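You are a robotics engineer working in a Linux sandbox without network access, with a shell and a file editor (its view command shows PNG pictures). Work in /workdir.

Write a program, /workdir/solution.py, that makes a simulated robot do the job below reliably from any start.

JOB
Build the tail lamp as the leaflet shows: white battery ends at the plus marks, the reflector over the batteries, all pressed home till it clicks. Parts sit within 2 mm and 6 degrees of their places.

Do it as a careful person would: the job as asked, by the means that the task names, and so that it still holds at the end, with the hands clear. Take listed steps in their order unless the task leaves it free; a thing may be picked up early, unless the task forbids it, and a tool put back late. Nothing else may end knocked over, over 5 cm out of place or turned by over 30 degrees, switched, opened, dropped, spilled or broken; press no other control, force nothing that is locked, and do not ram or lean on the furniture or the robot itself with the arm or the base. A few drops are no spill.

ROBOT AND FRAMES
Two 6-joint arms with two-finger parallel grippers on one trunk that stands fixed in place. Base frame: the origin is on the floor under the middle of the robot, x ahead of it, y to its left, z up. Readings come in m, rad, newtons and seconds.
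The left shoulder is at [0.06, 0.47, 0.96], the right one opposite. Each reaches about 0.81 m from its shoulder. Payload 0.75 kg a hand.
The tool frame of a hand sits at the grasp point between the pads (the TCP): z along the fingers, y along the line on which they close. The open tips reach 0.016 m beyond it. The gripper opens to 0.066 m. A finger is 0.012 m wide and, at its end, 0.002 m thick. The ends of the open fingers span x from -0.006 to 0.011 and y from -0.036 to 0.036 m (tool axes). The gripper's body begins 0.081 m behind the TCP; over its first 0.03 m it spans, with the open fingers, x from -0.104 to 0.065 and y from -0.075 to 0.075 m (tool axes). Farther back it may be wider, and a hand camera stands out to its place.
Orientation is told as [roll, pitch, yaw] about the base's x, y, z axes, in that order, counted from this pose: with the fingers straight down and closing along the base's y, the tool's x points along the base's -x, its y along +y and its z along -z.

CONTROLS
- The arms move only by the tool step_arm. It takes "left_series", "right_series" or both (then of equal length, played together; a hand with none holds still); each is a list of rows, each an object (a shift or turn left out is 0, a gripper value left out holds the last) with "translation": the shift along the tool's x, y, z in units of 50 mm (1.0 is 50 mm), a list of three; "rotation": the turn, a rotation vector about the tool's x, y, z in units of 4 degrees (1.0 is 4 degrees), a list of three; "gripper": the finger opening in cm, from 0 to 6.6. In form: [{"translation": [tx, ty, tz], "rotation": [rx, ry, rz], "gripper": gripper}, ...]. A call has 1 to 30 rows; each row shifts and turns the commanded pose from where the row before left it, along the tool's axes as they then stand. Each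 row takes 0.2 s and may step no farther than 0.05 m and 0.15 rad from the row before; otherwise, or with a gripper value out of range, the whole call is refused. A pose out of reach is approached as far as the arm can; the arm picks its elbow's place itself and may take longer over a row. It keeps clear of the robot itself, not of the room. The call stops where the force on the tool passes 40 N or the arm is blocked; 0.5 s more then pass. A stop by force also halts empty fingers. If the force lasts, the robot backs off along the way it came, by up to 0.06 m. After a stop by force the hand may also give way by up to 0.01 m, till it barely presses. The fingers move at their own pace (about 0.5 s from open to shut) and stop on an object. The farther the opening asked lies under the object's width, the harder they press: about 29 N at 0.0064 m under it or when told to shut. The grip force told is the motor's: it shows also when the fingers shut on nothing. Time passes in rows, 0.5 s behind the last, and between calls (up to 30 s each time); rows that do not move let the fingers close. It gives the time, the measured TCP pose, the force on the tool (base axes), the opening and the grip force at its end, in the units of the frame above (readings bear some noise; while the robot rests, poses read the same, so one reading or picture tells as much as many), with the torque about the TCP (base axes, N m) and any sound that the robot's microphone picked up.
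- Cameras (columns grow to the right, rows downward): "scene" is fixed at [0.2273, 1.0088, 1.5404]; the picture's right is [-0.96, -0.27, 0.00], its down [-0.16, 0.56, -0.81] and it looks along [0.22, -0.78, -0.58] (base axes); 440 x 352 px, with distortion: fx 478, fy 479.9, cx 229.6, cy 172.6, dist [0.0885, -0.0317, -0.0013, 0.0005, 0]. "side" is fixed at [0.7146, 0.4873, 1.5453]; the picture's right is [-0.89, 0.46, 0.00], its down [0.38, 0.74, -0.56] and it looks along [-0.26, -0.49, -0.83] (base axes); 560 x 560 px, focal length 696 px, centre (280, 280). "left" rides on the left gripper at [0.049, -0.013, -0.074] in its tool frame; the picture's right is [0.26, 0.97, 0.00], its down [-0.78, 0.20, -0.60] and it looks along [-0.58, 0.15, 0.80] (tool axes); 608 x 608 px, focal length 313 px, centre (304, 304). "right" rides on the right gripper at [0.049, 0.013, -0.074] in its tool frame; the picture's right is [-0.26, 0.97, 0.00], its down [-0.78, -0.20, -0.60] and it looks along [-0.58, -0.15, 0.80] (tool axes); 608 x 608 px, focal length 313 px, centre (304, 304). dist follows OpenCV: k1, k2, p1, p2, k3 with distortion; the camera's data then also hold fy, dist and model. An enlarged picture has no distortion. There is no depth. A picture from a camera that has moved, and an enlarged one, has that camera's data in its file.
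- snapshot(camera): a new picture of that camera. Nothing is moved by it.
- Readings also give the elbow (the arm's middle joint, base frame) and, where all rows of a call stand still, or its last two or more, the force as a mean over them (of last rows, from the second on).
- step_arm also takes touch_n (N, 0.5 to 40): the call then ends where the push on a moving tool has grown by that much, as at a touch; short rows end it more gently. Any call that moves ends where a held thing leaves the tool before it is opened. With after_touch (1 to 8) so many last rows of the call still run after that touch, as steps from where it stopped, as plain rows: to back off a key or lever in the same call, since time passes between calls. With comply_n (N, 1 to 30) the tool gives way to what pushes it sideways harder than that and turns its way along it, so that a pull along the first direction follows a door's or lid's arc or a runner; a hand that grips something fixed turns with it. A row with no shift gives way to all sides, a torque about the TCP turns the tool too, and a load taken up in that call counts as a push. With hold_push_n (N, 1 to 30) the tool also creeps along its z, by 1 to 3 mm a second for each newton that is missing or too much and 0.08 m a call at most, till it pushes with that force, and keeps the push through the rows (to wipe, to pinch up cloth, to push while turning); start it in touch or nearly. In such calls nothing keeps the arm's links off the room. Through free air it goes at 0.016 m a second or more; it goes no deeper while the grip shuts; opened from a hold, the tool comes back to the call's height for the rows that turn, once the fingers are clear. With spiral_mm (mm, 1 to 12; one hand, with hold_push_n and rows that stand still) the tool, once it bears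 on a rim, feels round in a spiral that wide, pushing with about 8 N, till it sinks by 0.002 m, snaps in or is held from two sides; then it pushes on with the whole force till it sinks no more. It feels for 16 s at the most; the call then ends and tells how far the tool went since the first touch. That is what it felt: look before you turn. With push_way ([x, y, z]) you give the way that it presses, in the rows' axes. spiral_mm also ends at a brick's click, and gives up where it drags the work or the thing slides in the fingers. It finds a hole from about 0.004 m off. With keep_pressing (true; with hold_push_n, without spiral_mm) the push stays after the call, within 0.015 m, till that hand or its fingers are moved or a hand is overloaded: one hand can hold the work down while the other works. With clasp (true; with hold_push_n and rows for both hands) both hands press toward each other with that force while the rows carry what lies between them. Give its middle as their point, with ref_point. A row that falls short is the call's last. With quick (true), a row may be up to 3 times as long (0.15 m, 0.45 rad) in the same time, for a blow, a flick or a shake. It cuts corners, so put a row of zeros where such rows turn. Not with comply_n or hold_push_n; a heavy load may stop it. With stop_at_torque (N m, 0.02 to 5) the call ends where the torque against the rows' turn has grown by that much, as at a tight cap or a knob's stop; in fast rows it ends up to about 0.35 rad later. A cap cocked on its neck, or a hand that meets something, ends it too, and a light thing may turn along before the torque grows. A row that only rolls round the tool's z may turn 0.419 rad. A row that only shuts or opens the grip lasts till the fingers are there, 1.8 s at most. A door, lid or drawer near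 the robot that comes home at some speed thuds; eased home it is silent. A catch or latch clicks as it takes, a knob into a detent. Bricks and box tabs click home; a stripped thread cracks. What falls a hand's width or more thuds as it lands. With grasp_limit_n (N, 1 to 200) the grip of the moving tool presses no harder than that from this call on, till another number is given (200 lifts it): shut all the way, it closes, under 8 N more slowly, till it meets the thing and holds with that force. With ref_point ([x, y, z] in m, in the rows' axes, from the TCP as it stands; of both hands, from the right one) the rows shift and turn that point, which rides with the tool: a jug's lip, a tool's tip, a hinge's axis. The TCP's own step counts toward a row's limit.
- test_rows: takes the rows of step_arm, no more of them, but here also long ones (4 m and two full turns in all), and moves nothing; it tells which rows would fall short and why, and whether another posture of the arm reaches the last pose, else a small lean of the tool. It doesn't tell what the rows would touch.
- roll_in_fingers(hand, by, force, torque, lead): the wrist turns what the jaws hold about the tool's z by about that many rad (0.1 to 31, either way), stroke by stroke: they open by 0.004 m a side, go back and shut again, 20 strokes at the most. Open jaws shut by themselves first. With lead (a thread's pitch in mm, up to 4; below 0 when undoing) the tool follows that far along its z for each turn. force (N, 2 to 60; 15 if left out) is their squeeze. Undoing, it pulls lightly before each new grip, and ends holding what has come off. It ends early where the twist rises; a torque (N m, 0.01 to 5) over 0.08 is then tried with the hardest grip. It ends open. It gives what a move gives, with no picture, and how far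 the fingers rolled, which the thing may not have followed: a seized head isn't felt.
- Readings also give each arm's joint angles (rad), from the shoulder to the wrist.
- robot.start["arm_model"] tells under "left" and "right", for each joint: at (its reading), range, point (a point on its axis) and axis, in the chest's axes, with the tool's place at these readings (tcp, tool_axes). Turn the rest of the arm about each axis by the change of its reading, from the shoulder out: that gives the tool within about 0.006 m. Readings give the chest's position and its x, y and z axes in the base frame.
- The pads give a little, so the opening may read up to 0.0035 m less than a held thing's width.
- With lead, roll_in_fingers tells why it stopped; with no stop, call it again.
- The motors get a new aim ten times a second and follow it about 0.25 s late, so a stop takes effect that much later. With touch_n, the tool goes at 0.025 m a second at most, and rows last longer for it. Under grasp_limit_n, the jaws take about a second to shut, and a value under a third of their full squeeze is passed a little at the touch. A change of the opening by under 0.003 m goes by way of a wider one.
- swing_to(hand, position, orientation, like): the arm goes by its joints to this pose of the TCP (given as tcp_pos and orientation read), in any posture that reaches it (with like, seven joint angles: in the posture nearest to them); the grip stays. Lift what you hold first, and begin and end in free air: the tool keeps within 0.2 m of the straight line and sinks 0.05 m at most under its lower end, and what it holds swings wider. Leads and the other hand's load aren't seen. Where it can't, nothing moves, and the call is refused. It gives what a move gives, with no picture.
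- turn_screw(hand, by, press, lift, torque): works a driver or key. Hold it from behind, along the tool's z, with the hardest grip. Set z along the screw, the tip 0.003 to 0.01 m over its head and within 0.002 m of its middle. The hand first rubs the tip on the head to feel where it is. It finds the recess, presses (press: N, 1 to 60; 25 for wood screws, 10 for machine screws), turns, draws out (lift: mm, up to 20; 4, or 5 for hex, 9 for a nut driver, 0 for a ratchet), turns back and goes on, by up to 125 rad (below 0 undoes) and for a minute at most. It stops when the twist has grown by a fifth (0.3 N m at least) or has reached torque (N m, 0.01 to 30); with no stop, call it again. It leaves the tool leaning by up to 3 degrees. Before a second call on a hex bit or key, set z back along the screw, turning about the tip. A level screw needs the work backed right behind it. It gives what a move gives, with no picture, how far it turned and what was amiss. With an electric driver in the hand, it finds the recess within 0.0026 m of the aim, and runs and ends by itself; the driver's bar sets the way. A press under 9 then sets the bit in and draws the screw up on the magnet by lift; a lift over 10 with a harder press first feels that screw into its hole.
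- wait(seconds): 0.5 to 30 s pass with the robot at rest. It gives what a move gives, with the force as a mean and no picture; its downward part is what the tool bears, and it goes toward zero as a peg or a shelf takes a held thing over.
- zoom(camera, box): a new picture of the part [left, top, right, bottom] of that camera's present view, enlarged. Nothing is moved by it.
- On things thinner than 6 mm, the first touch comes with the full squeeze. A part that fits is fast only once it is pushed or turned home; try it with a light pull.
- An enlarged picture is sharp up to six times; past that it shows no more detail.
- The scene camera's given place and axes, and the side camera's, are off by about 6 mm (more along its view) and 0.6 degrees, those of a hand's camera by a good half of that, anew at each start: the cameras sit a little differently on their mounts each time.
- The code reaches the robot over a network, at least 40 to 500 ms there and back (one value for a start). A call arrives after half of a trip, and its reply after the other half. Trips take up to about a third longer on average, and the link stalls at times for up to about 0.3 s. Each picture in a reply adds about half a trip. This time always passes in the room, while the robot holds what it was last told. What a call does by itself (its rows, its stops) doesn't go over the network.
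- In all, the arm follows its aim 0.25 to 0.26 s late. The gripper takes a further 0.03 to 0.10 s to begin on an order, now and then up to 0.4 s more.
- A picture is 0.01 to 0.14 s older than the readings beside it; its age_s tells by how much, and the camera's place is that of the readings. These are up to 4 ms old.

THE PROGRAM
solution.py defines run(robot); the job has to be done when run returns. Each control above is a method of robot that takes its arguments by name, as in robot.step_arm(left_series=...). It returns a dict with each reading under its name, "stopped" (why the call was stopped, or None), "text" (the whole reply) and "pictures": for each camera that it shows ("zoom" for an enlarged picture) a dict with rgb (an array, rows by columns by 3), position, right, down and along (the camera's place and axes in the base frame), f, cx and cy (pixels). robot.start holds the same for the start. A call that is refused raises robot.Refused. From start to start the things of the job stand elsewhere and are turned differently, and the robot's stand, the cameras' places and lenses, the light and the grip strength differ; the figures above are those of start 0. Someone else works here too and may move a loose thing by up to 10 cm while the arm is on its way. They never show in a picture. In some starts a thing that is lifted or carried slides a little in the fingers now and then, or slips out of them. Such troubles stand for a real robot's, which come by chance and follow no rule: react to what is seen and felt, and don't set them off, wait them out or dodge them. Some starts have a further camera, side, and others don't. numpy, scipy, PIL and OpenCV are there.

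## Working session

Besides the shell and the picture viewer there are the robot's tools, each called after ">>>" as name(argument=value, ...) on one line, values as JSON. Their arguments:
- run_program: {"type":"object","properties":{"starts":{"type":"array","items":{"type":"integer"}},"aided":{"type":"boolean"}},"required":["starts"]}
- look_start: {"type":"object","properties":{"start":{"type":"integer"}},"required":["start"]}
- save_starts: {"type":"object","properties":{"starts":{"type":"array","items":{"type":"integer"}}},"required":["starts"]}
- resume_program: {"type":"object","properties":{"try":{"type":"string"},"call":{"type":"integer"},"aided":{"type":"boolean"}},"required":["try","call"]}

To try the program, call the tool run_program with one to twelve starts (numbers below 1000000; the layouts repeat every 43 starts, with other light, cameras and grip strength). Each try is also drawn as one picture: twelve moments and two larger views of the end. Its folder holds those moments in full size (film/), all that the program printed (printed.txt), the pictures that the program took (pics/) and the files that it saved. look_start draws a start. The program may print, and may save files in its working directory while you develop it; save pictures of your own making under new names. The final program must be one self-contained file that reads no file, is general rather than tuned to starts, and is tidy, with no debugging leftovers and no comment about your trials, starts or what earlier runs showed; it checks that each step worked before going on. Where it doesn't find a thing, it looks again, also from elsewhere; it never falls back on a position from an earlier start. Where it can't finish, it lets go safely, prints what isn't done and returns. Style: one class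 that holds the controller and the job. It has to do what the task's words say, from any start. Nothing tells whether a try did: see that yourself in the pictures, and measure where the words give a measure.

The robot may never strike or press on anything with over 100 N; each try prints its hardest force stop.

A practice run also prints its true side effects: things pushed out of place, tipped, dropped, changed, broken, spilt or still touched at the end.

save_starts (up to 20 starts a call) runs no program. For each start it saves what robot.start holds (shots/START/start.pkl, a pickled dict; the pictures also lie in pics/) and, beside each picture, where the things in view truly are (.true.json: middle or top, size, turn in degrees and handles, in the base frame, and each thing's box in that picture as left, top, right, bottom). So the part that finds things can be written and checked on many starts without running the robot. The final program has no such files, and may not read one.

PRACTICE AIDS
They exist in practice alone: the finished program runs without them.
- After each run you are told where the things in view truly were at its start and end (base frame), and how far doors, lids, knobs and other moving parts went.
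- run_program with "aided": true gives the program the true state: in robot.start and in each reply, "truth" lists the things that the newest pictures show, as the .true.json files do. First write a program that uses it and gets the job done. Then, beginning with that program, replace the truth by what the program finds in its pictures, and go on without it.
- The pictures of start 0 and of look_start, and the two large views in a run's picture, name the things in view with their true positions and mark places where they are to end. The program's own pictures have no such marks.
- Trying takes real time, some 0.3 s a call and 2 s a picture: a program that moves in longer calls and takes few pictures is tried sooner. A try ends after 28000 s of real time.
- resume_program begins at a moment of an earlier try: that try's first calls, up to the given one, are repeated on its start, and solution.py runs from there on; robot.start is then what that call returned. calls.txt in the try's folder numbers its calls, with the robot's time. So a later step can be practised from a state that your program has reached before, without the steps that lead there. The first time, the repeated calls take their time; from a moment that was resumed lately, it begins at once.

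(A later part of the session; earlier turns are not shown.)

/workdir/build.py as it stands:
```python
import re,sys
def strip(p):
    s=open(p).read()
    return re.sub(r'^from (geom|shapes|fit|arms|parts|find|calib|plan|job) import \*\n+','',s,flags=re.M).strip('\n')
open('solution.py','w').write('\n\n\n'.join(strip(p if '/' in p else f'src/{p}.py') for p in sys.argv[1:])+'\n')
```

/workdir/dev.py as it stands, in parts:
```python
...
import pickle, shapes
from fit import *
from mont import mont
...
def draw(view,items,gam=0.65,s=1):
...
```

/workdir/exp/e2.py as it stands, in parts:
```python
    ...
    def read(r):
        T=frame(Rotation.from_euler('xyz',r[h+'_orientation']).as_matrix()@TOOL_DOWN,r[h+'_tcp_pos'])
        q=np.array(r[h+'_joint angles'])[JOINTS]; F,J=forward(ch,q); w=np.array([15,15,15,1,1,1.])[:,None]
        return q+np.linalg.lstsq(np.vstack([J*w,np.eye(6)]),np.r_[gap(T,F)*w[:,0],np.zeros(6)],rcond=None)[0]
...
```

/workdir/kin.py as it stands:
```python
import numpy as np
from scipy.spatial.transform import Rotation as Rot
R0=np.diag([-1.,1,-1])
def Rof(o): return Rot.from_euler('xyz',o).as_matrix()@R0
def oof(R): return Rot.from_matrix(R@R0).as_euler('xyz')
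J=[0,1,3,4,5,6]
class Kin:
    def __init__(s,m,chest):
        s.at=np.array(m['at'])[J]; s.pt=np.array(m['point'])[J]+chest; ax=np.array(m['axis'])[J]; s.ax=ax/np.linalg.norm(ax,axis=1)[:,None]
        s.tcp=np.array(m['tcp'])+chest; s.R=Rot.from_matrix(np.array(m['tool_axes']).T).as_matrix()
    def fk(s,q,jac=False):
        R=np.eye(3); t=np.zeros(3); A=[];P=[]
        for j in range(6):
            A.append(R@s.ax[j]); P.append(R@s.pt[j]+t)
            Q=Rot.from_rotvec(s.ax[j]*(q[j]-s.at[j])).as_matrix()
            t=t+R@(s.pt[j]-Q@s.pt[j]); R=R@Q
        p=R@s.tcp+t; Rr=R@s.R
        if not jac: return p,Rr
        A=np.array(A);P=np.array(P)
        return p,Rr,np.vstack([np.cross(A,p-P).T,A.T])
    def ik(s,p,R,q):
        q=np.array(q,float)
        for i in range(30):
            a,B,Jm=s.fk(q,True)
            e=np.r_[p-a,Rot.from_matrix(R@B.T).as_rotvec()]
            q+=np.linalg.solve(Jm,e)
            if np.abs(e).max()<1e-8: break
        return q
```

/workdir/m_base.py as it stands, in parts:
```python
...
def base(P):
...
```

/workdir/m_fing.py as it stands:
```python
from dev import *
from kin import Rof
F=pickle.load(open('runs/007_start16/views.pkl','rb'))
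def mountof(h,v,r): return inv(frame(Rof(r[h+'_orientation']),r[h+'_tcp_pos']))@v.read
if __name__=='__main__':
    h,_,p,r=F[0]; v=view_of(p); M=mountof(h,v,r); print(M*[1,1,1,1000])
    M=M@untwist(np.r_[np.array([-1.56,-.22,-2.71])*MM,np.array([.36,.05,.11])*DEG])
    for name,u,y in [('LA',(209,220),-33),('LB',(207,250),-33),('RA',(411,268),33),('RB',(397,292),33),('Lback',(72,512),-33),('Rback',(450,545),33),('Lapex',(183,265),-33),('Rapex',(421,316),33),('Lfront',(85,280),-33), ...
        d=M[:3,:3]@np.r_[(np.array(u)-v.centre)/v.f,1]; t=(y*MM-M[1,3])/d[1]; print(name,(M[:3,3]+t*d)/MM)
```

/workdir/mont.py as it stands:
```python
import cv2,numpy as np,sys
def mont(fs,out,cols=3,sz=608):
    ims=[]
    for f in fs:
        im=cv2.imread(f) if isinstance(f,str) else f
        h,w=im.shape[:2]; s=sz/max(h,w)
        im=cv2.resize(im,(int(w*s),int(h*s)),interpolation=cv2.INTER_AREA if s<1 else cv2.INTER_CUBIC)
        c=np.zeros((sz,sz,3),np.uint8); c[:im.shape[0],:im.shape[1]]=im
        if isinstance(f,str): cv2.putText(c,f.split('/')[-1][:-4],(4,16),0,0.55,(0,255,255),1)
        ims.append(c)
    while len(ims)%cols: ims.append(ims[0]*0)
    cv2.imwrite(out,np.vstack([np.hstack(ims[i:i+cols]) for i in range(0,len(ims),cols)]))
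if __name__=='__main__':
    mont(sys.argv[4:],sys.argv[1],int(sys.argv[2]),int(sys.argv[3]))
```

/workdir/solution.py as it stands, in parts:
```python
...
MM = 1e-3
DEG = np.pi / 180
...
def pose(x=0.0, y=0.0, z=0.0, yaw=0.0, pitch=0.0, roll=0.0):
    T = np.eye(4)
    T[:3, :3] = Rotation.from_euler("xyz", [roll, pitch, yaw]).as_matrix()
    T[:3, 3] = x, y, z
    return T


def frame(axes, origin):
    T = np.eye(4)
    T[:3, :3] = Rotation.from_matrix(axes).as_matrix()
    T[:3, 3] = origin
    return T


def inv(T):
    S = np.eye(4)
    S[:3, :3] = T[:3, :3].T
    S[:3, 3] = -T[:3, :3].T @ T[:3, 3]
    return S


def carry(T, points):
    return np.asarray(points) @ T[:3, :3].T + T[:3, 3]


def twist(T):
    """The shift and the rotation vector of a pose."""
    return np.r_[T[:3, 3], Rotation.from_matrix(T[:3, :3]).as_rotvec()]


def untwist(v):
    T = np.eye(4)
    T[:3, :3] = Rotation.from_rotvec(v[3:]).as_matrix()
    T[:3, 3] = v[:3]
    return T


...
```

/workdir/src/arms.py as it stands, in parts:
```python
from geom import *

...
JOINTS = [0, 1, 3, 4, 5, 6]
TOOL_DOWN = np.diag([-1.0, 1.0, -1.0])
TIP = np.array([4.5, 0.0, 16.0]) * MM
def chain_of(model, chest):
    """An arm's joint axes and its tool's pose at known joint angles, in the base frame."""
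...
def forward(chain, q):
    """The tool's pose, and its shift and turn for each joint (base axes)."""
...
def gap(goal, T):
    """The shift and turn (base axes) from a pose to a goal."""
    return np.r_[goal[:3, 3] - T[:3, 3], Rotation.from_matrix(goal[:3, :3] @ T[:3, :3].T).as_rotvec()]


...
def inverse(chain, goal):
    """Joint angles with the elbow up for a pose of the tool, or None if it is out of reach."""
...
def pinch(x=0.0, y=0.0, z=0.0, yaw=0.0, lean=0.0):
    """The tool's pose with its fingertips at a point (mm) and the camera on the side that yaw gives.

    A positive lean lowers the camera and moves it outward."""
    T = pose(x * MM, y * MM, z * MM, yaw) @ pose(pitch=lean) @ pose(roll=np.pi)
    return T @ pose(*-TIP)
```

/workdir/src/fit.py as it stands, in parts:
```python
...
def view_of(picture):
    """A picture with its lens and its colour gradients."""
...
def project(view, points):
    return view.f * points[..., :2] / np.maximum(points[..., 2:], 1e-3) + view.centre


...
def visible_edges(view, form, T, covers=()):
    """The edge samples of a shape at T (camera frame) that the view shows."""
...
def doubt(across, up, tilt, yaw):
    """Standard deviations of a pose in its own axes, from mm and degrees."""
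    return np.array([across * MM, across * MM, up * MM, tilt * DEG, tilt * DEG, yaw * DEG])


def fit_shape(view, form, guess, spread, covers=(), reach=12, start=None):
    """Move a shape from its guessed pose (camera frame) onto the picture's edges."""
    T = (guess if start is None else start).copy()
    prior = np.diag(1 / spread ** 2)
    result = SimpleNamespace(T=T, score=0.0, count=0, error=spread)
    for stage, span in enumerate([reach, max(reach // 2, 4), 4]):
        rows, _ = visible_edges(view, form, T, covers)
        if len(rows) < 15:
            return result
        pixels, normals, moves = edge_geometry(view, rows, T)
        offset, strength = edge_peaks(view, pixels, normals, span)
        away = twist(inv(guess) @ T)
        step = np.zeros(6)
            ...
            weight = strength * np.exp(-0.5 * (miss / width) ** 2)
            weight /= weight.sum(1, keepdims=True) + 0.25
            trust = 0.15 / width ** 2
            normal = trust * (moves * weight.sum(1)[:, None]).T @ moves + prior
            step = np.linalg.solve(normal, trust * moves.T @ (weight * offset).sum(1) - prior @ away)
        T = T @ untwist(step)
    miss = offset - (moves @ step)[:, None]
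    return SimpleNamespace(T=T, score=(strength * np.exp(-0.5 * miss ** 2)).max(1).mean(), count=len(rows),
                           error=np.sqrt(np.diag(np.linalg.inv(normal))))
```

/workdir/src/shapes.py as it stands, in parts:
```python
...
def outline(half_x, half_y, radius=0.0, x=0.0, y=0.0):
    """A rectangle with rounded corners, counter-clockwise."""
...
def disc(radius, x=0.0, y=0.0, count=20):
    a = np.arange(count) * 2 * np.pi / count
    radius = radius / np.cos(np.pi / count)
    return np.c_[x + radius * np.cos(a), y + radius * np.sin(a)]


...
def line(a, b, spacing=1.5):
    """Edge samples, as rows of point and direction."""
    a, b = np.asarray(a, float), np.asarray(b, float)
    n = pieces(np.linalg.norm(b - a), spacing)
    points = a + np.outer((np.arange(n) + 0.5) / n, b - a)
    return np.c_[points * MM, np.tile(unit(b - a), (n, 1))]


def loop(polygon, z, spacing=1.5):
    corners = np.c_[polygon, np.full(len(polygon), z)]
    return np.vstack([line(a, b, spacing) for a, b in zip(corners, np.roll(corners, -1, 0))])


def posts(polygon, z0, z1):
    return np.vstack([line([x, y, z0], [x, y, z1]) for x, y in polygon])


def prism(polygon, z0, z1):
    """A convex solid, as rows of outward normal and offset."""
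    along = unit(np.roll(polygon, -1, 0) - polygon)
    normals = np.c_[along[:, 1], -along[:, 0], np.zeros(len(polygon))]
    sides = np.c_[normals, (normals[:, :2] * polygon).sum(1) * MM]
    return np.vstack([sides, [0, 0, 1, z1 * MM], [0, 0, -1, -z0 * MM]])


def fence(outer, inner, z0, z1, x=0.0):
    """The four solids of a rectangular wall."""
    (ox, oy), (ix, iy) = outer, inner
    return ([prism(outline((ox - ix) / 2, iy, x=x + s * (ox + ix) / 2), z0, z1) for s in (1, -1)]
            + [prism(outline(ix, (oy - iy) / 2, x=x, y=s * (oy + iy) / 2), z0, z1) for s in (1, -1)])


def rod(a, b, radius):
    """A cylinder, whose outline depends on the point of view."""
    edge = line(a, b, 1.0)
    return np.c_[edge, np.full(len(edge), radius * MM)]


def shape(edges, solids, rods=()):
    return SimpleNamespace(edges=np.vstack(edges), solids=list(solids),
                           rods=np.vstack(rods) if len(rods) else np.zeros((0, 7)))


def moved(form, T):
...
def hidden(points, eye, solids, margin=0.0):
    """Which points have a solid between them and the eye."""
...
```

```bash
cd /workdir; python3 - <<'E'
s=open('src/geom.py').read()
s=s.replace("from scipy.spatial.transform import Rotation","from scipy.spatial import ConvexHull\nfrom scipy.spatial.transform import Rotation")
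s=s.replace('''def frame(axes''','''def shift(x=0.0, y=0.0, z=0.0):
    """A shift given in mm."""
    return pose(x * MM, y * MM, z * MM)


def frame(axes''')
open('src/geom.py','w').write(s)
s=open('src/shapes.py').read()
s=s.replace('''def fence(''','''def hull(points):
    planes = ConvexHull(np.array(points) * MM).equations
    return np.unique(np.round(planes * [1, 1, 1, -1], 6), axis=0)


def fence(''')
open('src/shapes.py','w').write(s)
s=open('src/fit.py').read()
s=s.replace("result = SimpleNamespace(T=T, score=0.0, count=0, error=spread)","result = SimpleNamespace(T=T, score=0.0, count=0, weight=np.zeros((6, 6)))")
s=s.replace("error=np.sqrt(np.diag(np.linalg.inv(normal))))","weight=normal - prior)")
s=s.rstrip('\n')+'''


def merit(fit):
    return fit.score * np.sqrt(fit.count)


def best_fit(view, form, guess, spread, covers=(), tries=1):
    """The best of several fits that begin at different poses round the guess."""
    scale = view.f / max(guess[2, 3], 0.05)
    reach = int(np.clip(2 * spread[:3].max() * scale, 8, 40))
    scatter = np.random.default_rng(0).normal(size=(tries, 6)) * 0.6
    scatter[0] = 0
    fits = [fit_shape(view, form, guess, spread, covers, reach, guess @ untwist(s * spread)) for s in scatter]
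    fits = sorted(fits, key=merit)[-2:]
    return max((fit_shape(view, form, guess, spread, covers, 8, f.T) for f in fits), key=merit)
'''
open('src/fit.py','w').write(s)
s=open('src/arms.py').read()
s=s.replace("from geom import *","from fit import *")
s=s.replace("T = pose(x * MM, y * MM, z * MM, yaw) @ pose(pitch=lean) @ pose(roll=np.pi)\n    return T @ pose(*-TIP)","return shift(x, y, z) @ pose(yaw=yaw, pitch=lean) @ pose(roll=np.pi) @ pose(*-TIP)")
open('src/arms.py','w').write(s)
E
cat > src/parts.py <<'E'
from arms import *

# ---------------------------------------------------------------- the lamp's parts and the fingers

def base_shape():
    plate, wall, well = outline(58, 29, 4.8), outline(54, 25, 2), outline(51.5, 22.5)
    edges = [loop(plate, 0), loop(plate, 4.9), loop(wall, 4.9), loop(wall, 10.9), loop(well, 10.9), loop(well, 5)]
    solids, rods = [prism(plate, 0, 4.9)] + fence((54, 25), (51.5, 22.5), 0, 10.9), []
    for y in (13, -13):
        rail = outline(16.9, 3, x=29.1, y=y)
        edges += [loop(rail, 11.9), loop(rail, 5), loop(disc(0.85, 16, y, 8), 16.9)]
        solids.append(prism(rail, 0, 11.9))
        rods.append(rod([16, y, 12], [16, y, 15], 1.6))
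        blocks = [(outline(0.76, 5, x=x, y=y), 17.8) for x in (-49.85, 3.81)]
        for x in (-41, -5):
            blocks += [(outline(2.8, 0.97, x=x, y=y + side * 8.58), 13.8) for side in (1, -1)]
            edges.append(loop(outline(2.8, 7.6, x=x, y=y), 6.5))
        for block, top in blocks:
            edges += [loop(block, top), posts(block, 5, top)]
            solids.append(prism(block, 0, top))
        edges += [loop(outline(1.11, 0.62, x=-34.87, y=y - 0.67), 5),
                  loop(outline(2.1, 0.4, x=-12.05, y=y), 5), loop(outline(0.4, 2.1, x=-12.05, y=y), 5)]
        edges += [line([x + side * 2.75, y - 2.7, 5], [x + side * 0.69, y + 2.9, 5], 1)
                  for x in (-26.74, -21.15) for side in (1, -1)]
    return shape(edges, solids, rods)


def battery_shape():
    rings = [loop(disc(7, count=32), z) for z in (-25, 9, 23.7)] + [loop(disc(2.5, count=12), 25)]
    upright = shape(rings, [prism(disc(6.95, count=16), -25, 23.7)], [rod([0, 0, -25], [0, 0, 23.7], 7)])
    return moved(upright, pose(pitch=90 * DEG))


def circuit_shape():
    plate, chip = outline(19, 19, 1.5), outline(3.5, 5, x=-12.5)
    edges = [loop(plate, 0, 1), loop(plate, 1.6, 1), loop(chip, 1.6, 1), loop(chip, 3.3, 1)]
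    edges += [loop(disc(r, -13, y, count), 1.6) for y in (13, -13) for r, count in ((2, 12), (3.42, 16))]
    leds = (-11.5, 0, 11.5)
    edges += [loop(disc(2.5, 6, y, 12), 1.6) for y in leds]
    solids = [prism(plate, 0, 1.6), prism(chip, 0, 3.3)] + [prism(disc(2.3, 6, y, 8), 0, 9.5) for y in leds]
    return shape(edges, solids, [rod([6, y, 1.6], [6, y, 7.5], 2.5) for y in leds])


def mirror_shape():
    block = outline(11, 18.5)
    holes = [loop(disc(5.15, 0, y, 24), 10) for y in (-11.5, 0, 11.5)]
    return shape([loop(block, 0, 1), loop(block, 10, 1), posts(block, 0, 10)] + holes, [prism(block, 0, 10)])


def seal_shape():
    rings = [loop(ring, z) for ring in (outline(58, 29, 5), outline(54.27, 25.27, 1.8)) for z in (0, 2)]
    return shape(rings, fence((58, 29), (54.27, 25.27), 0, 2))


def lens_shape():
    body, rims = outline(58, 29, 4.8), (outline(28.6, 24.6, 3, x=-26), outline(26.5, 22.5, 2, x=-26))
    edges = [loop(body, 0), loop(body, 24)] + [loop(rim, z) for rim in rims for z in (24, 26)]
    return shape(edges, [prism(body, 0, 24)] + fence((28.6, 24.6), (26.5, 22.5), 24, 26, -26))


def reflector_shape():
    plate = outline(26, 22, 2)
    return shape([loop(plate, 0, 1), loop(plate, 7, 1)], [prism(plate, 0, 7)])


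def fingers_shape(opening):
    """The two fingers in the tool frame, for an opening in m."""
    edges, solids = [], []
    for side in (1, -1):
        def at(x, z, out=0.0):
            return [x, side * (opening / MM / 2 + 0.1075 * (15 - z) + 0.019 * x + out), z]

        front, back, apex = at(9.38, 16.27), at(-0.48, 15.89), at(3.03, -1.28)
        edges += [line(front, back, 0.5), line(front, at(16.05, -20), 1), line(back, at(-22.5, -45), 1),
                  line(apex, at(6.48, -20), 1), line(apex, at(-12.86, -45), 1),
                  line(at(9.07, 16.27, 2.23), at(15.45, -15, 12.1), 1)]
        blade = [(9.4, 16.3, 2.2), (-0.5, 15.9, 2.2), (18, -30, 16), (-26, -55, 18), (18, -55, 18)]
        heel = [(18, -30, 16), (26, -37, 17), (26, -48, 18), (19, -56, 18), (19, -81, 18), (-20, -81, 18), (-26, -55, 18)]
        solids += [hull([at(x, z, out) for x, z, thick in part for out in (0, thick)]) for part in (blade, heel)]
    return shape(edges, solids)


def kind(form, half, foot, top, turnable):
    """A part's shape, half sizes and heights in mm, and whether it fits turned end for end."""
    return SimpleNamespace(form=form, half=np.array(half, float), foot=foot, top=top, turnable=turnable)


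KINDS = {
    "base": kind(base_shape(), (58, 29), 0, 18, False),
    "battery": kind(battery_shape(), (25, 7), -7, 7, False),
    "circuit board": kind(circuit_shape(), (19, 19), 0, 10, False),
    "mirror block": kind(mirror_shape(), (11, 18.5), 0, 10, True),
    "seal": kind(seal_shape(), (58, 29), 0, 2, True),
    "lens": kind(lens_shape(), (58, 29), 0, 26, False),
    "reflector": kind(reflector_shape(), (26, 22), 0, 7, True),
}
E
cat > src/calib.py <<'E'
from parts import *

# ---------------------------------------------------------------- what the pictures tell of the arms

ERROR_SIZES = np.r_[np.full(6, 0.04), 1e-4, 0.04, 0.04, 1e-4, 0.04, 1e-4, doubt(1, 1, 0.3, 0.3)]
SIGHTING_NOISE = doubt(0.5, 0.5, 0.25, 0.25)


def true_tool(arm, q):
    """The tool's pose for read joint angles, and how the joints' and the mount's errors move it."""
    offset, sag, mount = np.split(arm.errors, 3)
    load = forward(arm.chain, q)[1][2]
    T, moves = forward(arm.chain, q + offset + sag * load)
    return T @ untwist(mount), np.c_[moves, moves * load, np.kron(np.eye(2), T[:3, :3])]


def read_joints(arm, goal):
    """The joint readings at which the tool truly has a pose, or None if there are none."""
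    offset, sag, mount = np.split(arm.errors, 3)
    q = inverse(arm.chain, goal @ inv(untwist(mount)))
    if q is None:
        return None
    q = q - offset - sag * forward(arm.chain, q - offset)[1][2]
    low, high = arm.chain.limits.T
    return q if np.all((q > low + 0.06) & (q < high - 0.06)) and q[2] > STRAIGHT_ELBOW else None


def adjust(arms, sightings, table):
    """Fit the arms' errors and the poses of the sighted things to all sightings. Returns the table's height."""
    spots = list({id(s.spot): s.spot for s in sightings}.values())
    column = {id(spot): 37 + 6 * k for k, spot in enumerate(spots)}
    size = 37 + 6 * len(spots)
    for _ in range(4):
        normal, pull = np.zeros((size, size)), np.zeros(size)

        def add(columns, slope, miss, weight):
            normal[np.ix_(columns, columns)] += slope.T @ weight @ slope
            pull[columns] -= slope.T @ weight @ miss

        for arm in arms:
            add(18 * arm.index + np.arange(18), np.eye(18), arm.errors, np.diag(ERROR_SIZES ** -2))
        add([36], np.eye(1), np.array([table - TABLE_GUESS]), np.eye(1) / (4 * MM) ** 2)
        for spot in spots:
            slope = np.c_[np.eye(6), -np.eye(6)[2]]
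            miss = np.r_[0, 0, spot.pose[2, 3] - table - spot.height, spot.pose[2, 1], -spot.pose[2, 0], 0]
            add(np.r_[column[id(spot)] + np.arange(6), 36], slope, miss, np.diag(spot.slack ** -2))
        for s in sightings:
            tool, moves = true_tool(s.arm, s.q)
            seen = tool @ s.arm.eye @ s.T
            moves[:3] += np.cross(moves[3:].T, seen[:3, 3] - tool[:3, 3]).T
            miss = twist(inv(s.spot.pose) @ seen)
            weight = s.weight @ np.linalg.inv(np.eye(6) + SIGHTING_NOISE[:, None] ** 2 * s.weight)
            add(np.r_[18 * s.arm.index + np.arange(18), column[id(s.spot)] + np.arange(6)],
                np.c_[np.kron(np.eye(2), s.spot.pose[:3, :3].T) @ moves, -np.eye(6)],
                miss, weight / (1 + miss @ weight @ miss / 20))
        step = np.linalg.solve(normal, pull)
        for arm in arms:
            arm.errors = arm.errors + step[18 * arm.index:18 * arm.index + 18]
        for spot in spots:
            spot.pose = spot.pose @ untwist(step[column[id(spot)]:][:6])
        table += step[36]
    return table
E
sed -i 's/^TIP = .*/&\nSTRAIGHT_ELBOW = 0.33\nTABLE_GUESS = 0.74/' src/arms.py
cat > t1.py <<'E'
from m_fing import *
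from calib import *
ims=[]
for h in('left',):
  for k in range(4):
    _,_,p,r=F[4*k]; v=view_of(p); M=mountof(h,v,r); f=fingers_shape(r[h+'_width'])
    if k==0:
        o=best_fit(v,shape([f.edges],[]),inv(M),doubt(3,3,.4,.4),tries=6); print(o.score,twist(inv(M)@inv(o.T))/[MM,MM,MM,DEG,DEG,DEG],[len(s) for s in f.solids])
    g=np.stack(np.meshgrid(np.arange(608),np.arange(608)),-1).reshape(-1,2)
    hd=hidden(np.c_[(g-v.centre)/v.f,np.ones(len(g))],np.zeros(3),moved(f,o.T).solids).reshape(608,608)
    im=draw(v,[]); cs,_=cv2.findContours(hd.astype('uint8'),cv2.RETR_LIST,cv2.CHAIN_APPROX_NONE); cv2.drawContours(im,cs,-1,(0,255,0),1); ims.append(im)
mont(ims,'v/a.png',4,450)
E
python3 t1.py
```

```text
0.5608700340671511 [-0.7  -1.66 -4.19  0.13  0.02  0.23] [9, 10, 9, 10]
```

View /workdir/v/a.png

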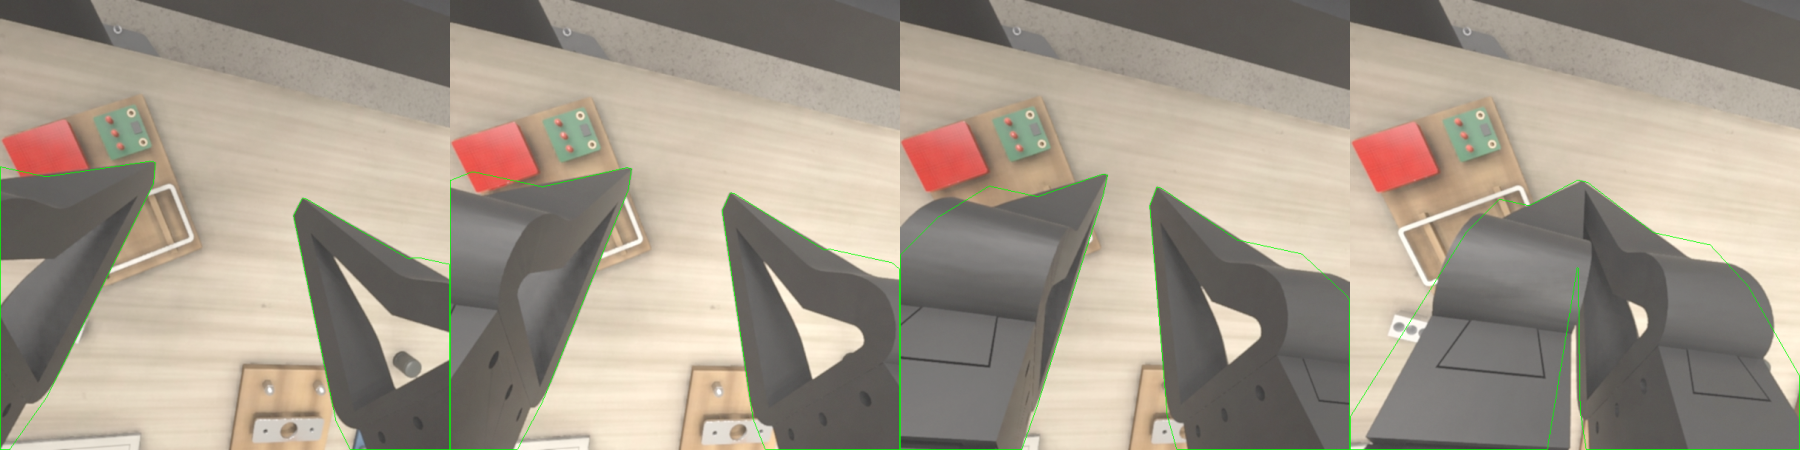

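```bash
cd /workdir; sed -i 's/(26, -37, 17), (26, -48, 18)/(26, -41, 17), (26, -49, 18)/' src/parts.py
cat > src/job.py <<'E'
from calib import *

# ---------------------------------------------------------------- the controller and the job

SAG = np.array([0, 0.044, 0.025, 0, 0, 0])
FRICTION = np.array([4, 13, 9, 1, 1, 4]) * 1e-3
CARRY_HEIGHT = 55 * MM


def lifted(T, height):
    return pose(z=height) @ T


def tip_of(T):
    return carry(T, TIP)


def corners(part_kind):
    return np.array([[x, y, z] for x, y in outline(*part_kind.half) for z in (part_kind.foot, part_kind.top)]) * MM


class LampBuilder:
    def __init__(self, robot):
        self.robot = robot
        start = robot.start
        chest = frame(np.array(start["chest axes"]).T, start["chest position"])
        self.arms = [
            SimpleNamespace(name=name, index=index, chain=chain_of(start["arm_model"][name], chest),
                            errors=np.zeros(18), leads=np.array([-FRICTION, FRICTION]), held=None)
            for index, name in enumerate(("left", "right"))]
        self.table = TABLE_GUESS
        self.sightings = []
        self.clicks = 0
        self.note(start)
        for arm in self.arms:
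            arm.aim = arm.q.copy()
            arm.eye = inv(forward(arm.chain, arm.q)[0]) @ view_of(start["pictures"][arm.name]).read

    # ------------------------------------------------------------ moving

    def note(self, reply):
        for arm in self.arms:
            turn = Rotation.from_euler("xyz", reply[f"{arm.name}_orientation"]).as_matrix()
            q = np.array(reply[f"{arm.name}_joint angles"])[JOINTS]
            T, moves = forward(arm.chain, q)
            miss = gap(frame(turn @ TOOL_DOWN, reply[f"{arm.name}_tcp_pos"]), T)
            weight = np.array([15, 15, 15, 1, 1, 1]) ** 2
            arm.q = q + np.linalg.solve(moves.T * weight @ moves + np.eye(6), moves.T * weight @ miss)
            arm.width = reply[f"{arm.name}_width"]
            arm.force = np.array(reply[f"{arm.name}_force"])
        self.reply = reply

    def tool(self, arm):
        return true_tool(arm, arm.q)[0]

    def weight_lead(self, arm, q):
        """How far ahead of a joint its aim has to be to bear the arm's weight."""
        return SAG * forward(arm.chain, q)[1][2]

    def aim_for(self, arm, q, before):
        """The aim that brings the joints from one set of angles to another against their friction."""
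        lead = np.where(q > before, arm.leads[1], arm.leads[0])
        lead = np.where(np.abs(q - before) < 1e-3, arm.leads.mean(0), lead)
        return q + self.weight_lead(arm, q) + lead

    def drive(self, arm, aims, opening=None, speed=25 * MM, **options):
        """Lead the joints' aims through the given angles. Returns whether nothing stopped the arm."""
        path = [arm.aim]
        for aim in aims:
            change = aim - path[-1]
            moves = forward(arm.chain, aim)[1] @ change
            count = max(np.linalg.norm(moves[:3]) / speed, np.linalg.norm(moves[3:]) / 0.1, np.abs(change).max() / 0.12)
            path += list(np.linspace(path[-1], aim, int(count) + 2)[1:])
        poses = [forward(arm.chain, aim)[0] for aim in path + path[-1:]]
        steps = [twist(inv(a) @ b) for a, b in zip(poses, poses[1:])]
        rows = [{"translation": (s[:3] / (50 * MM)).tolist(), "rotation": (s[3:] / (4 * DEG)).tolist()} for s in steps]
        if opening is not None:
            rows[0]["gripper"] = float(np.clip(opening * 100, 0, 6.6))
        for first in range(0, len(rows), 30):
            self.note(self.robot.step_arm(**{f"{arm.name}_series": rows[first:first + 30]}, **options))
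            if self.reply["stopped"]:
                arm.aim = self.aim_for(arm, arm.q, arm.q)
                return False
        arm.aim = path[-1]
        return True

    def follow(self, arm, path, opening=None, speed=25 * MM):
        """Take the joints through free air along a path, and learn how far they trail their aims."""
        befores = [arm.q] + list(path[:-1])
        aims = [self.aim_for(arm, path[0], arm.q) - path[0] + arm.q]
        aims += [self.aim_for(arm, q, before) for q, before in zip(path, befores)]
        if not self.drive(arm, aims, opening, speed):
            return False
        lead = arm.aim - arm.q - self.weight_lead(arm, arm.q)
        for j in np.flatnonzero(np.abs(path[-1] - befores[-1]) > 2e-3):
            way = int(path[-1][j] > befores[-1][j])
            arm.leads[way, j] += (0.5 if j < 3 else 0.15) * (lead[j] - arm.leads[way, j])
        return True

    def joints(self, arm, goal):
        q = read_joints(arm, goal)
        if q is None:
            raise OutOfReach
        return q

    def glide(self, arm, goal, opening=None, speed=10 * MM):
        """Move the tool along a short, nearly straight way."""
        return self.follow(arm, [self.joints(arm, goal)], opening, speed)

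    def travel(self, arm, goal, opening=None):
        """Move the tool to a pose by a way that stays above the things on the table."""
        path = [arm.q, self.joints(arm, goal)]
        level = self.table + CARRY_HEIGHT
        ends = [self.tool(arm), goal]
        highs = [self.joints(arm, lifted(T, max(level - tip_of(T)[2], 0))) for T in ends]
        way = list(np.linspace(*highs, int(np.abs(highs[1] - highs[0]).max() / 0.15) + 2))
        for k, q in enumerate(way):
            T, moves = true_tool(arm, q)
            way[k] = q + np.eye(6)[1] * max(level - tip_of(T)[2], 0) / moves[2, 1]
        way = [q for q, before in zip(way + path[1:], path[:1] + way) if np.abs(q - before).max() > 5e-3]
        return self.follow(arm, way or path[1:], opening)

    # ------------------------------------------------------------ seeing

    def picture(self, arm, points=None):
        """A new view of a hand's camera, enlarged round the given points (camera frame)."""
        if points is not None:
            lens = arm.lens
            pixels = np.clip(project(lens, points), 0, lens.size)
            low, high = pixels.min(0), pixels.max(0)
            side = int(np.clip((high - low).max() + 40, 150, lens.size.min()))
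            left, top = np.clip((low + high - side) / 2, 0, lens.size - side).astype(int).tolist()
            if side < 0.85 * lens.size.min():
                box = [left, top, left + side, top + side]
                return view_of(self.robot.zoom(camera=arm.name, box=box)["pictures"]["zoom"])
        return view_of(self.robot.snapshot(camera=arm.name)["pictures"][arm.name])

    def find_fingertips(self, arm):
        """Measure where the hand's camera truly sits from the open fingers that it shows."""
        arm.lens = self.picture(arm)
        fingers = shape([fingers_shape(arm.width).edges], [])
        fit = best_fit(arm.lens, moved(fingers, inv(arm.eye)), np.eye(4), np.array([2, 2, 4] + [5] * 3) * MM, tries=10)
        arm.eye = arm.eye @ inv(fit.T)
        return fit.score

    def camera(self, arm):
        return self.tool(arm) @ arm.eye

    def finger_covers(self, arm):
        return moved(fingers_shape(arm.width), inv(arm.eye)).solids

    def record(self, arm, part, fit):
        """Keep a sighting of a resting part, in place of any from the same posture."""
        self.sightings = [s for s in self.sightings
                          if s.spot is not part.spot or s.arm is not arm or np.abs(s.q - arm.q).max() > 0.03]
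        self.sightings.append(SimpleNamespace(arm=arm, q=arm.q, spot=part.spot, T=fit.T, weight=fit.weight))
        self.table = adjust(self.arms, self.sightings, self.table)
E
cat > exp/common.py <<'E'
import pickle,time,json
np.set_printoptions(precision=2,suppress=True,linewidth=200)
SC=np.array([MM]*3+[DEG]*3)
class OutOfReach(Exception): pass
NAMES={'lamp base':'base','red lens':'lens','white seal':'seal','circuit board':'circuit board','red reflector':'reflector','mirror block':'mirror block','green battery':'battery'}
def draw(view,items,gam=0.65):
    im=np.ascontiguousarray((255*(view.rgb[...,::-1]/255.)**gam).astype('uint8'))
    cols=[(0,255,0),(255,0,255),(255,255,0),(0,255,255),(255,0,0)]
    for k,it in enumerate(items):
        rows,_=visible_edges(view,it[0],it[1],it[2] if len(it)>2 else ())
        for u in project(view,carry(it[1],rows[:,:3])):
            cv2.circle(im,(int(u[0]*16),int(u[1]*16)),10,cols[k%5],-1,cv2.LINE_AA,4)
    return im
_n=[0]
def show(tag,view,items):
    _n[0]+=1; cv2.imwrite(f'd{_n[0]:03d}_{tag}.jpg'.replace(' ','_'),draw(view,items))
def truth_parts(start):
    out=[]
    for t in start['truth']:
        if t['name'] in NAMES:
            n=NAMES[t['name']]; z=.757 if n=='battery' else t['foot_top_z'][0]
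            sl=np.array([1,1,.3*MM,.2*DEG,.2*DEG,1.]) if n!='battery' else np.array([1,1,1*MM,.2*DEG,6*DEG,1.])
            out.append(SimpleNamespace(name=n,kind=KINDS[n],spot=SimpleNamespace(pose=pose(*t['centre'][:2],z,t['yaw']*DEG),height=z-.74,slack=sl)))
    return out
def sight(b,arm,part,spread,tries=1,tag=None):
    G=inv(b.camera(arm))@part.spot.pose; v=b.picture(arm,carry(G,corners(part.kind)*1.2)); cov=b.finger_covers(arm)
    f=best_fit(v,part.kind.form,G,spread,cov,tries)
    if tag: show(tag,v,[(part.kind.form,f.T,cov)])
    return f,twist(inv(G)@f.T)/SC
E
cat > exp/e3.py <<'E'
def run(robot):
    b=LampBuilder(robot); L,R=b.arms; P=truth_parts(robot.start); base=[p for p in P if p.name=='base'][0]
    b.travel(R,pinch(250,-400,950,np.pi)); b.travel(L,pinch(300,300,900,np.pi)); print(b.find_fingertips(L),L.eye[:3,3]/MM)
    for k,(z,yaw,lean) in enumerate([(110,0,0),(70,0,15),(70,180,0),(70,90,0),(35,0,10)]):
        try: b.travel(L,base.spot.pose@pinch(0,0,z,yaw*DEG+np.pi,lean*DEG))
        except OutOfReach: print('oor'); continue
        f,d=sight(b,L,base,doubt(12,8,3,4) if k<2 else doubt(3,3,1,1),16 if k<2 else 3,'base'); print(round(f.score,2),f.count,d); b.record(L,base,f)
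        print('  err',L.errors[:6]/DEG,b.table,L.leads*1e3)
    q0=L.q.copy(); c0=L.aim.copy(); c0[3:]=q0[3:]; rng=np.random.default_rng(0); W=np.array([0,0,0,1,1,1.])
    for mode in'ABCD':
        out=[]
        for k in range(14):
            g=c0+W*rng.uniform(-4e-3,4e-3,6); s=np.sign(g-L.q)*W; qb=L.q.copy()
            if mode=='A': aims=[np.where(W,L.q+.012*s,g),g]
            if mode=='B': aims=[g-.018*s]*2+[g]
            if mode=='C': aims=[g-.03*s]*2+[g-t*s for t in(.024,.018,.012,.006,0)]
            if mode=='D': aims=[g+a*s for a in(.02,-.017,.014,-.011,.008,-.005,0)]
            b.drive(L,aims); out.append(np.r_[((g-L.q)*s)[3:],(L.q-qb)[:3]]*1e3)
            if mode=='B':
                f,d=sight(b,L,base,doubt(1,1,.5,.5)); print('   vis',round(f.score,2),d,(L.q-q0)*1e3)
        out=np.array(out); print(mode,'mean',out.mean(0),'sd',out.std(0)); print(out[:,:3].T)
E
python3 build.py geom shapes fit arms parts calib job exp/common.py exp/e3.py
```

```text
(no output)
```

>>> run_program(starts=[16], aided=true)

```text
start 16: the program ran to its end; ended at 190 s after 87 calls; force stops 0; side effects: none; picture: runs/010_start16/film.png
truly, at the start (base frame, m): lamp base middle [0.326, 0.064, 0.749], turned 109.0 degrees; mirror block middle [0.469, 0.212, 0.745], turned -13.0 degrees; white seal middle [0.367, 0.263, 0.759], turned -62.0 degrees; green battery middle [0.322, -0.076, 0.757], turned -77.0 degrees; green battery middle [0.366, -0.066, 0.757], turned 103.0 degrees; circuit board middle [0.277, 0.253, 0.763], turned -62.0 degrees; red lens middle [0.502, -0.019, 0.753], turned -41.0 degrees; red reflector middle [0.307, 0.197, 0.761], turned -62.0 degrees; ribbed board middle [0.344, -0.071, 0.748], turned -77.0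 degrees; dome nut middle [0.526, 0.433, 0.756], turned -90.0 degrees; ribbed board middle [0.335, 0.246, 0.749], turned -62.0 degrees; amber reflector middle [0.63, 0.433, 0.78], turned 0.0 degrees; pedal end plate middle [0.576, 0.465, 0.759], turned -90.0 degrees; dome nut middle [0.526, 0.497, 0.756], turned -90.0 degrees; peg board middle [0.608, 0.465, 0.752], turned -90.0 degrees; amber reflector middle [0.63, 0.497, 0.78], turned 0.0 degrees
truly, at the end (base frame, m): lamp base middle [0.326, 0.064, 0.749], turned 109.0 degrees; mirror block middle [0.469, 0.212, 0.745], turned -13.0 degrees; white seal middle [0.367, 0.263, 0.759], turned -62.0 degrees; green battery middle [0.322, -0.076, 0.757], turned -77.0 degrees; green battery middle [0.366, -0.066, 0.757], turned 103.0 degrees; circuit board middle [0.277, 0.253, 0.763], turned -62.0 degrees; red lens middle [0.502, -0.019, 0.753], turned -41.0 degrees; red reflector middle [0.307, 0.197, 0.761], turned -62.0 degrees; ribbed board middle [0.344, -0.071, 0.748], turned -77.0 degrees; ribbed board middle [0.335, 0.246, 0.749], turned -62.0 degrees; leaflet middle [0.699, 0.092, 0.873], turned -87.0 degrees; dome nut middle [0.526, 0.433, 0.756], turned -90.0 degrees
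-0.26  -8.8    0.73  -0.27   2.31   0.97  -6.26  -3.46]
 [ -2.95   7.31   6.53   4.73   4.04   6.59   3.87   1.14   5.63   3.56 -10.42   4.29   2.39   3.01]]
   vis 0.46 [-0.5  -0.37 -0.34  0.07  0.12  0.06] [  0.84   6.19   1.09 -10.06  -7.04   8.84]
   vis 0.45 [ 0.26 -0.25 -0.22  0.1  -0.08 -0.03] [  0.97   6.44   1.15 -12.48   0.47  17.3 ]
   vis 0.46 [ 0.14 -0.42 -0.32  0.08 -0.03  0.01] [  0.81   6.74   1.52 -16.87   3.9   12.55]
   vis 0.45 [ 0.15 -0.42 -0.05  0.11 -0.06  0.05] [  0.84   6.74   2.56 -14.57  -4.35  12.19]
   vis 0.46 [ 0.04 -0.2  -0.36  0.12 -0.05  0.02] [  1.28   6.91   3.46 -22.73   0.51   8.94]
   vis 0.46 [ 0.1  -0.34 -0.45  0.08 -0.05  0.02] [  1.31   6.84   2.22 -18.15   7.41   5.08]
   vis 0.45 [ 0.14 -0.05 -0.19  0.07 -0.06 -0.02] [  1.77   7.22   0.62 -18.26   1.66   7.33]
   vis 0.45 [-0.57 -0.43 -0.39  0.05  0.14  0.14] [  1.21   7.44   0.77 -14.8   -3.78   8.92]
   vis 0.45 [ 0.26 -0.68 -0.2  -0.03 -0.08  0.08] [  1.46   7.84  -0.14 -15.03   2.43   9.07]
   vis 0.46 [ 0.28 -0.21 -0.15  0.1  -0.07  0.03] [  1.37   7.67   0.17 -11.63  -0.89   3.92]
   vis 0.45 [ 0.03 -0.33 -0.18 -0.01 -0.02  0.04] [  1.78   8.09  -3.11 -11.58   4.16   9.54]
   vis 0.45 [ 0.38 -0.18 -0.18  0.1  -0.08  0.  ] [  1.4    8.07  -2.58 -15.83   0.59  15.13]
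   vis 0.45 [ 0.17 -0.47 -0.05  0.08 -0.03  0.04] [  1.12   7.99  -2.27 -19.21   4.29  12.11]
   vis 0.45 [ 0.27 -0.3  -0.21  0.09 -0.04  0.05] [  1.08   8.17   0.17 -16.45  -3.44  10.66]
B mean [15.52  0.59  9.93  0.02  0.16 -0.05] sd [2.15 3.61 2.76 0.3  0.19 1.31]
[[13.52 15.39 19.45 14.88 18.96 14.68 18.76 13.11 14.33 12.38 14.17 17.05 15.69 14.92]
 [ 3.96  3.38  4.06 -3.89  1.24 -4.67  3.59 -4.47  0.12  3.67 -4.84  2.4   5.24 -1.6 ]
 [ 7.01 13.64 14.69  8.74 12.82  8.55  9.39  8.49  8.05  6.76  6.9  13.51 12.67  7.75]]
C mean [15.36  0.93 10.39  0.09 -0.    0.26] sd [1.77 3.19 2.57 0.35 0.32 1.79]
[[17.24 18.28 16.34 15.1  17.06 12.98 11.72 14.71 14.98 15.71 14.35 17.19 15.97 13.46]
 [ 4.86 -3.25  2.83 -0.14 -2.75  2.49  2.74  7.36  0.43  2.29  2.89 -2.72  0.05 -4.03]
 [14.7  12.72 12.43 10.29  9.91  7.34  6.77  8.1  10.29 15.26  7.6   9.79  8.66 11.65]]
D mean [12.27 -0.1   4.48 -0.02 -0.06 -0.01] sd [1.76 2.5  4.52 0.38 0.49 1.34]
[[12.45 10.96 15.26 11.5  11.49 13.47  9.28 15.74 10.19 12.09 11.4  13.43 11.15 13.33]
 [ 2.35 -1.71 -2.35 -0.83  0.27 -2.21  3.43 -4.12 -2.56  4.5   2.04  1.8  -2.29  0.33]
 [ 5.16  5.43  5.99 -5.61  7.    6.66  2.37 -6.32  6.48  8.16  9.25  5.88  6.55  5.73]]
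```

```bash
cd /workdir; head -40 runs/010_start16/printed.txt
```

```text
0.5611005207842381 [ 51.34 -14.95 -75.73]
0.48 1373 [-5.78  6.33 -0.36  0.91  2.05  4.16]
  err [-0.   -0.24  0.49 -1.35  1.51 -0.03] 0.7393703007942524 [[-4.   -1.54 -5.56 -1.   -0.33 -4.  ]
 [ 5.67 20.03  9.78  1.    0.45  3.99]]
0.48 1396 [-0.55 -1.79  0.67 -0.18 -0.01 -0.08]
  err [-0.    0.25 -0.34 -1.58  1.72 -1.87] 0.73905973294968 [[-4.   -1.54 -2.05  1.34 -0.33 -4.  ]
 [ 5.89 21.69  9.78  1.    0.19  3.98]]
0.43 1456 [ 0.72 -0.42  0.17  0.61  0.    0.09]
  err [-0.    0.26 -0.45 -1.88  1.73 -2.09] 0.7392922441717251 [[-4.   -0.93 -2.05  1.34 -0.68 -4.92]
 [ 5.89 21.69 12.38  3.51  0.19  3.98]]
0.47 1525 [-0.34  0.84 -0.44  0.36  0.18  0.19]
  err [-0.    0.31 -0.52 -1.94  1.8  -2.61] 0.739396025719628 [[-4.   -0.93 -2.05  1.34 -0.68 -5.76]
 [ 5.89 21.69 15.01  3.51  0.19  3.98]]
0.45 1453 [ 0.1  -0.5  -0.15  0.16 -0.02  0.  ]
  err [-0.    0.24 -0.41 -2.03  1.72 -2.65] 0.7393265278094029 [[-4.   -0.93 -2.05  1.34  0.15 -5.76]
 [ 5.89 21.08 13.45  3.51  0.19  3.98]]
A mean [11.58 -1.41  2.84  0.05  0.42  0.06] sd [6.98 3.77 4.44 0.27 0.58 0.5 ]
[[-12.86  15.52  14.46  13.74  15.97  14.    10.8   14.95  10.23  14.16  14.05  11.35  13.16  12.63]
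 [ -1.47  -6.53   3.08   1.1   -4.61   3.79  -0.26  -8.8    0.73  -0.27   2.31   0.97  -6.26  -3.46]
 [ -2.95   7.31   6.53   4.73   4.04   6.59   3.87   1.14   5.63   3.56 -10.42   4.29   2.39   3.01]]
   vis 0.46 [-0.5  -0.37 -0.34  0.07  0.12  0.06] [  0.84   6.19   1.09 -10.06  -7.04   8.84]
   vis 0.45 [ 0.26 -0.25 -0.22  0.1  -0.08 -0.03] [  0.97   6.44   1.15 -12.48   0.47  17.3 ]
   vis 0.46 [ 0.14 -0.42 -0.32  0.08 -0.03  0.01] [  0.81   6.74   1.52 -16.87   3.9   12.55]
   vis 0.45 [ 0.15 -0.42 -0.05  0.11 -0.06  0.05] [  0.84   6.74   2.56 -14.57  -4.35  12.19]
   vis 0.46 [ 0.04 -0.2  -0.36  0.12 -0.05  0.02] [  1.28   6.91   3.46 -22.73   0.51   8.94]
   vis 0.46 [ 0.1  -0.34 -0.45  0.08 -0.05  0.02] [  1.31   6.84   2.22 -18.15   7.41   5.08]
   vis 0.45 [ 0.14 -0.05 -0.19  0.07 -0.06 -0.02] [  1.77   7.22   0.62 -18.26   1.66   7.33]
   vis 0.45 [-0.57 -0.43 -0.39  0.05  0.14  0.14] [  1.21   7.44   0.77 -14.8   -3.78   8.92]
   vis 0.45 [ 0.26 -0.68 -0.2  -0.03 -0.08  0.08] [  1.46   7.84  -0.14 -15.03   2.43   9.07]
   vis 0.46 [ 0.28 -0.21 -0.15  0.1  -0.07  0.03] [  1.37   7.67   0.17 -11.63  -0.89   3.92]
   vis 0.45 [ 0.03 -0.33 -0.18 -0.01 -0.02  0.04] [  1.78   8.09  -3.11 -11.58   4.16   9.54]
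   vis 0.45 [ 0.38 -0.18 -0.18  0.1  -0.08  0.  ] [  1.4    8.07  -2.58 -15.83   0.59  15.13]
   vis 0.45 [ 0.17 -0.47 -0.05  0.08 -0.03  0.04] [  1.12   7.99  -2.27 -19.21   4.29  12.11]
   vis 0.45 [ 0.27 -0.3  -0.21  0.09 -0.04  0.05] [  1.08   8.17   0.17 -16.45  -3.44  10.66]
B mean [15.52  0.59  9.93  0.02  0.16 -0.05] sd [2.15 3.61 2.76 0.3  0.19 1.31]
[[13.52 15.39 19.45 14.88 18.96 14.68 18.76 13.11 14.33 12.38 14.17 17.05 15.69 14.92]
 [ 3.96  3.38  4.06 -3.89  1.24 -4.67  3.59 -4.47  0.12  3.67 -4.84  2.4   5.24 -1.6 ]
 [ 7.01 13.64 14.69  8.74 12.82  8.55  9.39  8.49  8.05  6.76  6.9  13.51 12.67  7.75]]
C mean [15.36  0.93 10.39  0.09 -0.    0.26] sd [1.77 3.19 2.57 0.35 0.32 1.79]
[[17.24 18.28 16.34 15.1  17.06 12.98 11.72 14.71 14.98 15.71 14.35 17.19 15.97 13.46]
```

```bash
cd /workdir; python3 - <<'E'
import pickle,cv2,numpy as np
from mont import mont
V=pickle.load(open('runs/006_start16/views.pkl','rb'))
ims=[(255*(V[i][3]['rgb'][...,::-1]/255.)**.7).astype('uint8') for i in (29,30,31,13,14,15,16)]
ims.append(cv2.imread('runs/010_start16/d005_base.jpg'))
mont(ims,'v/a.png',4,420)
E
```

```text
(no output)
```

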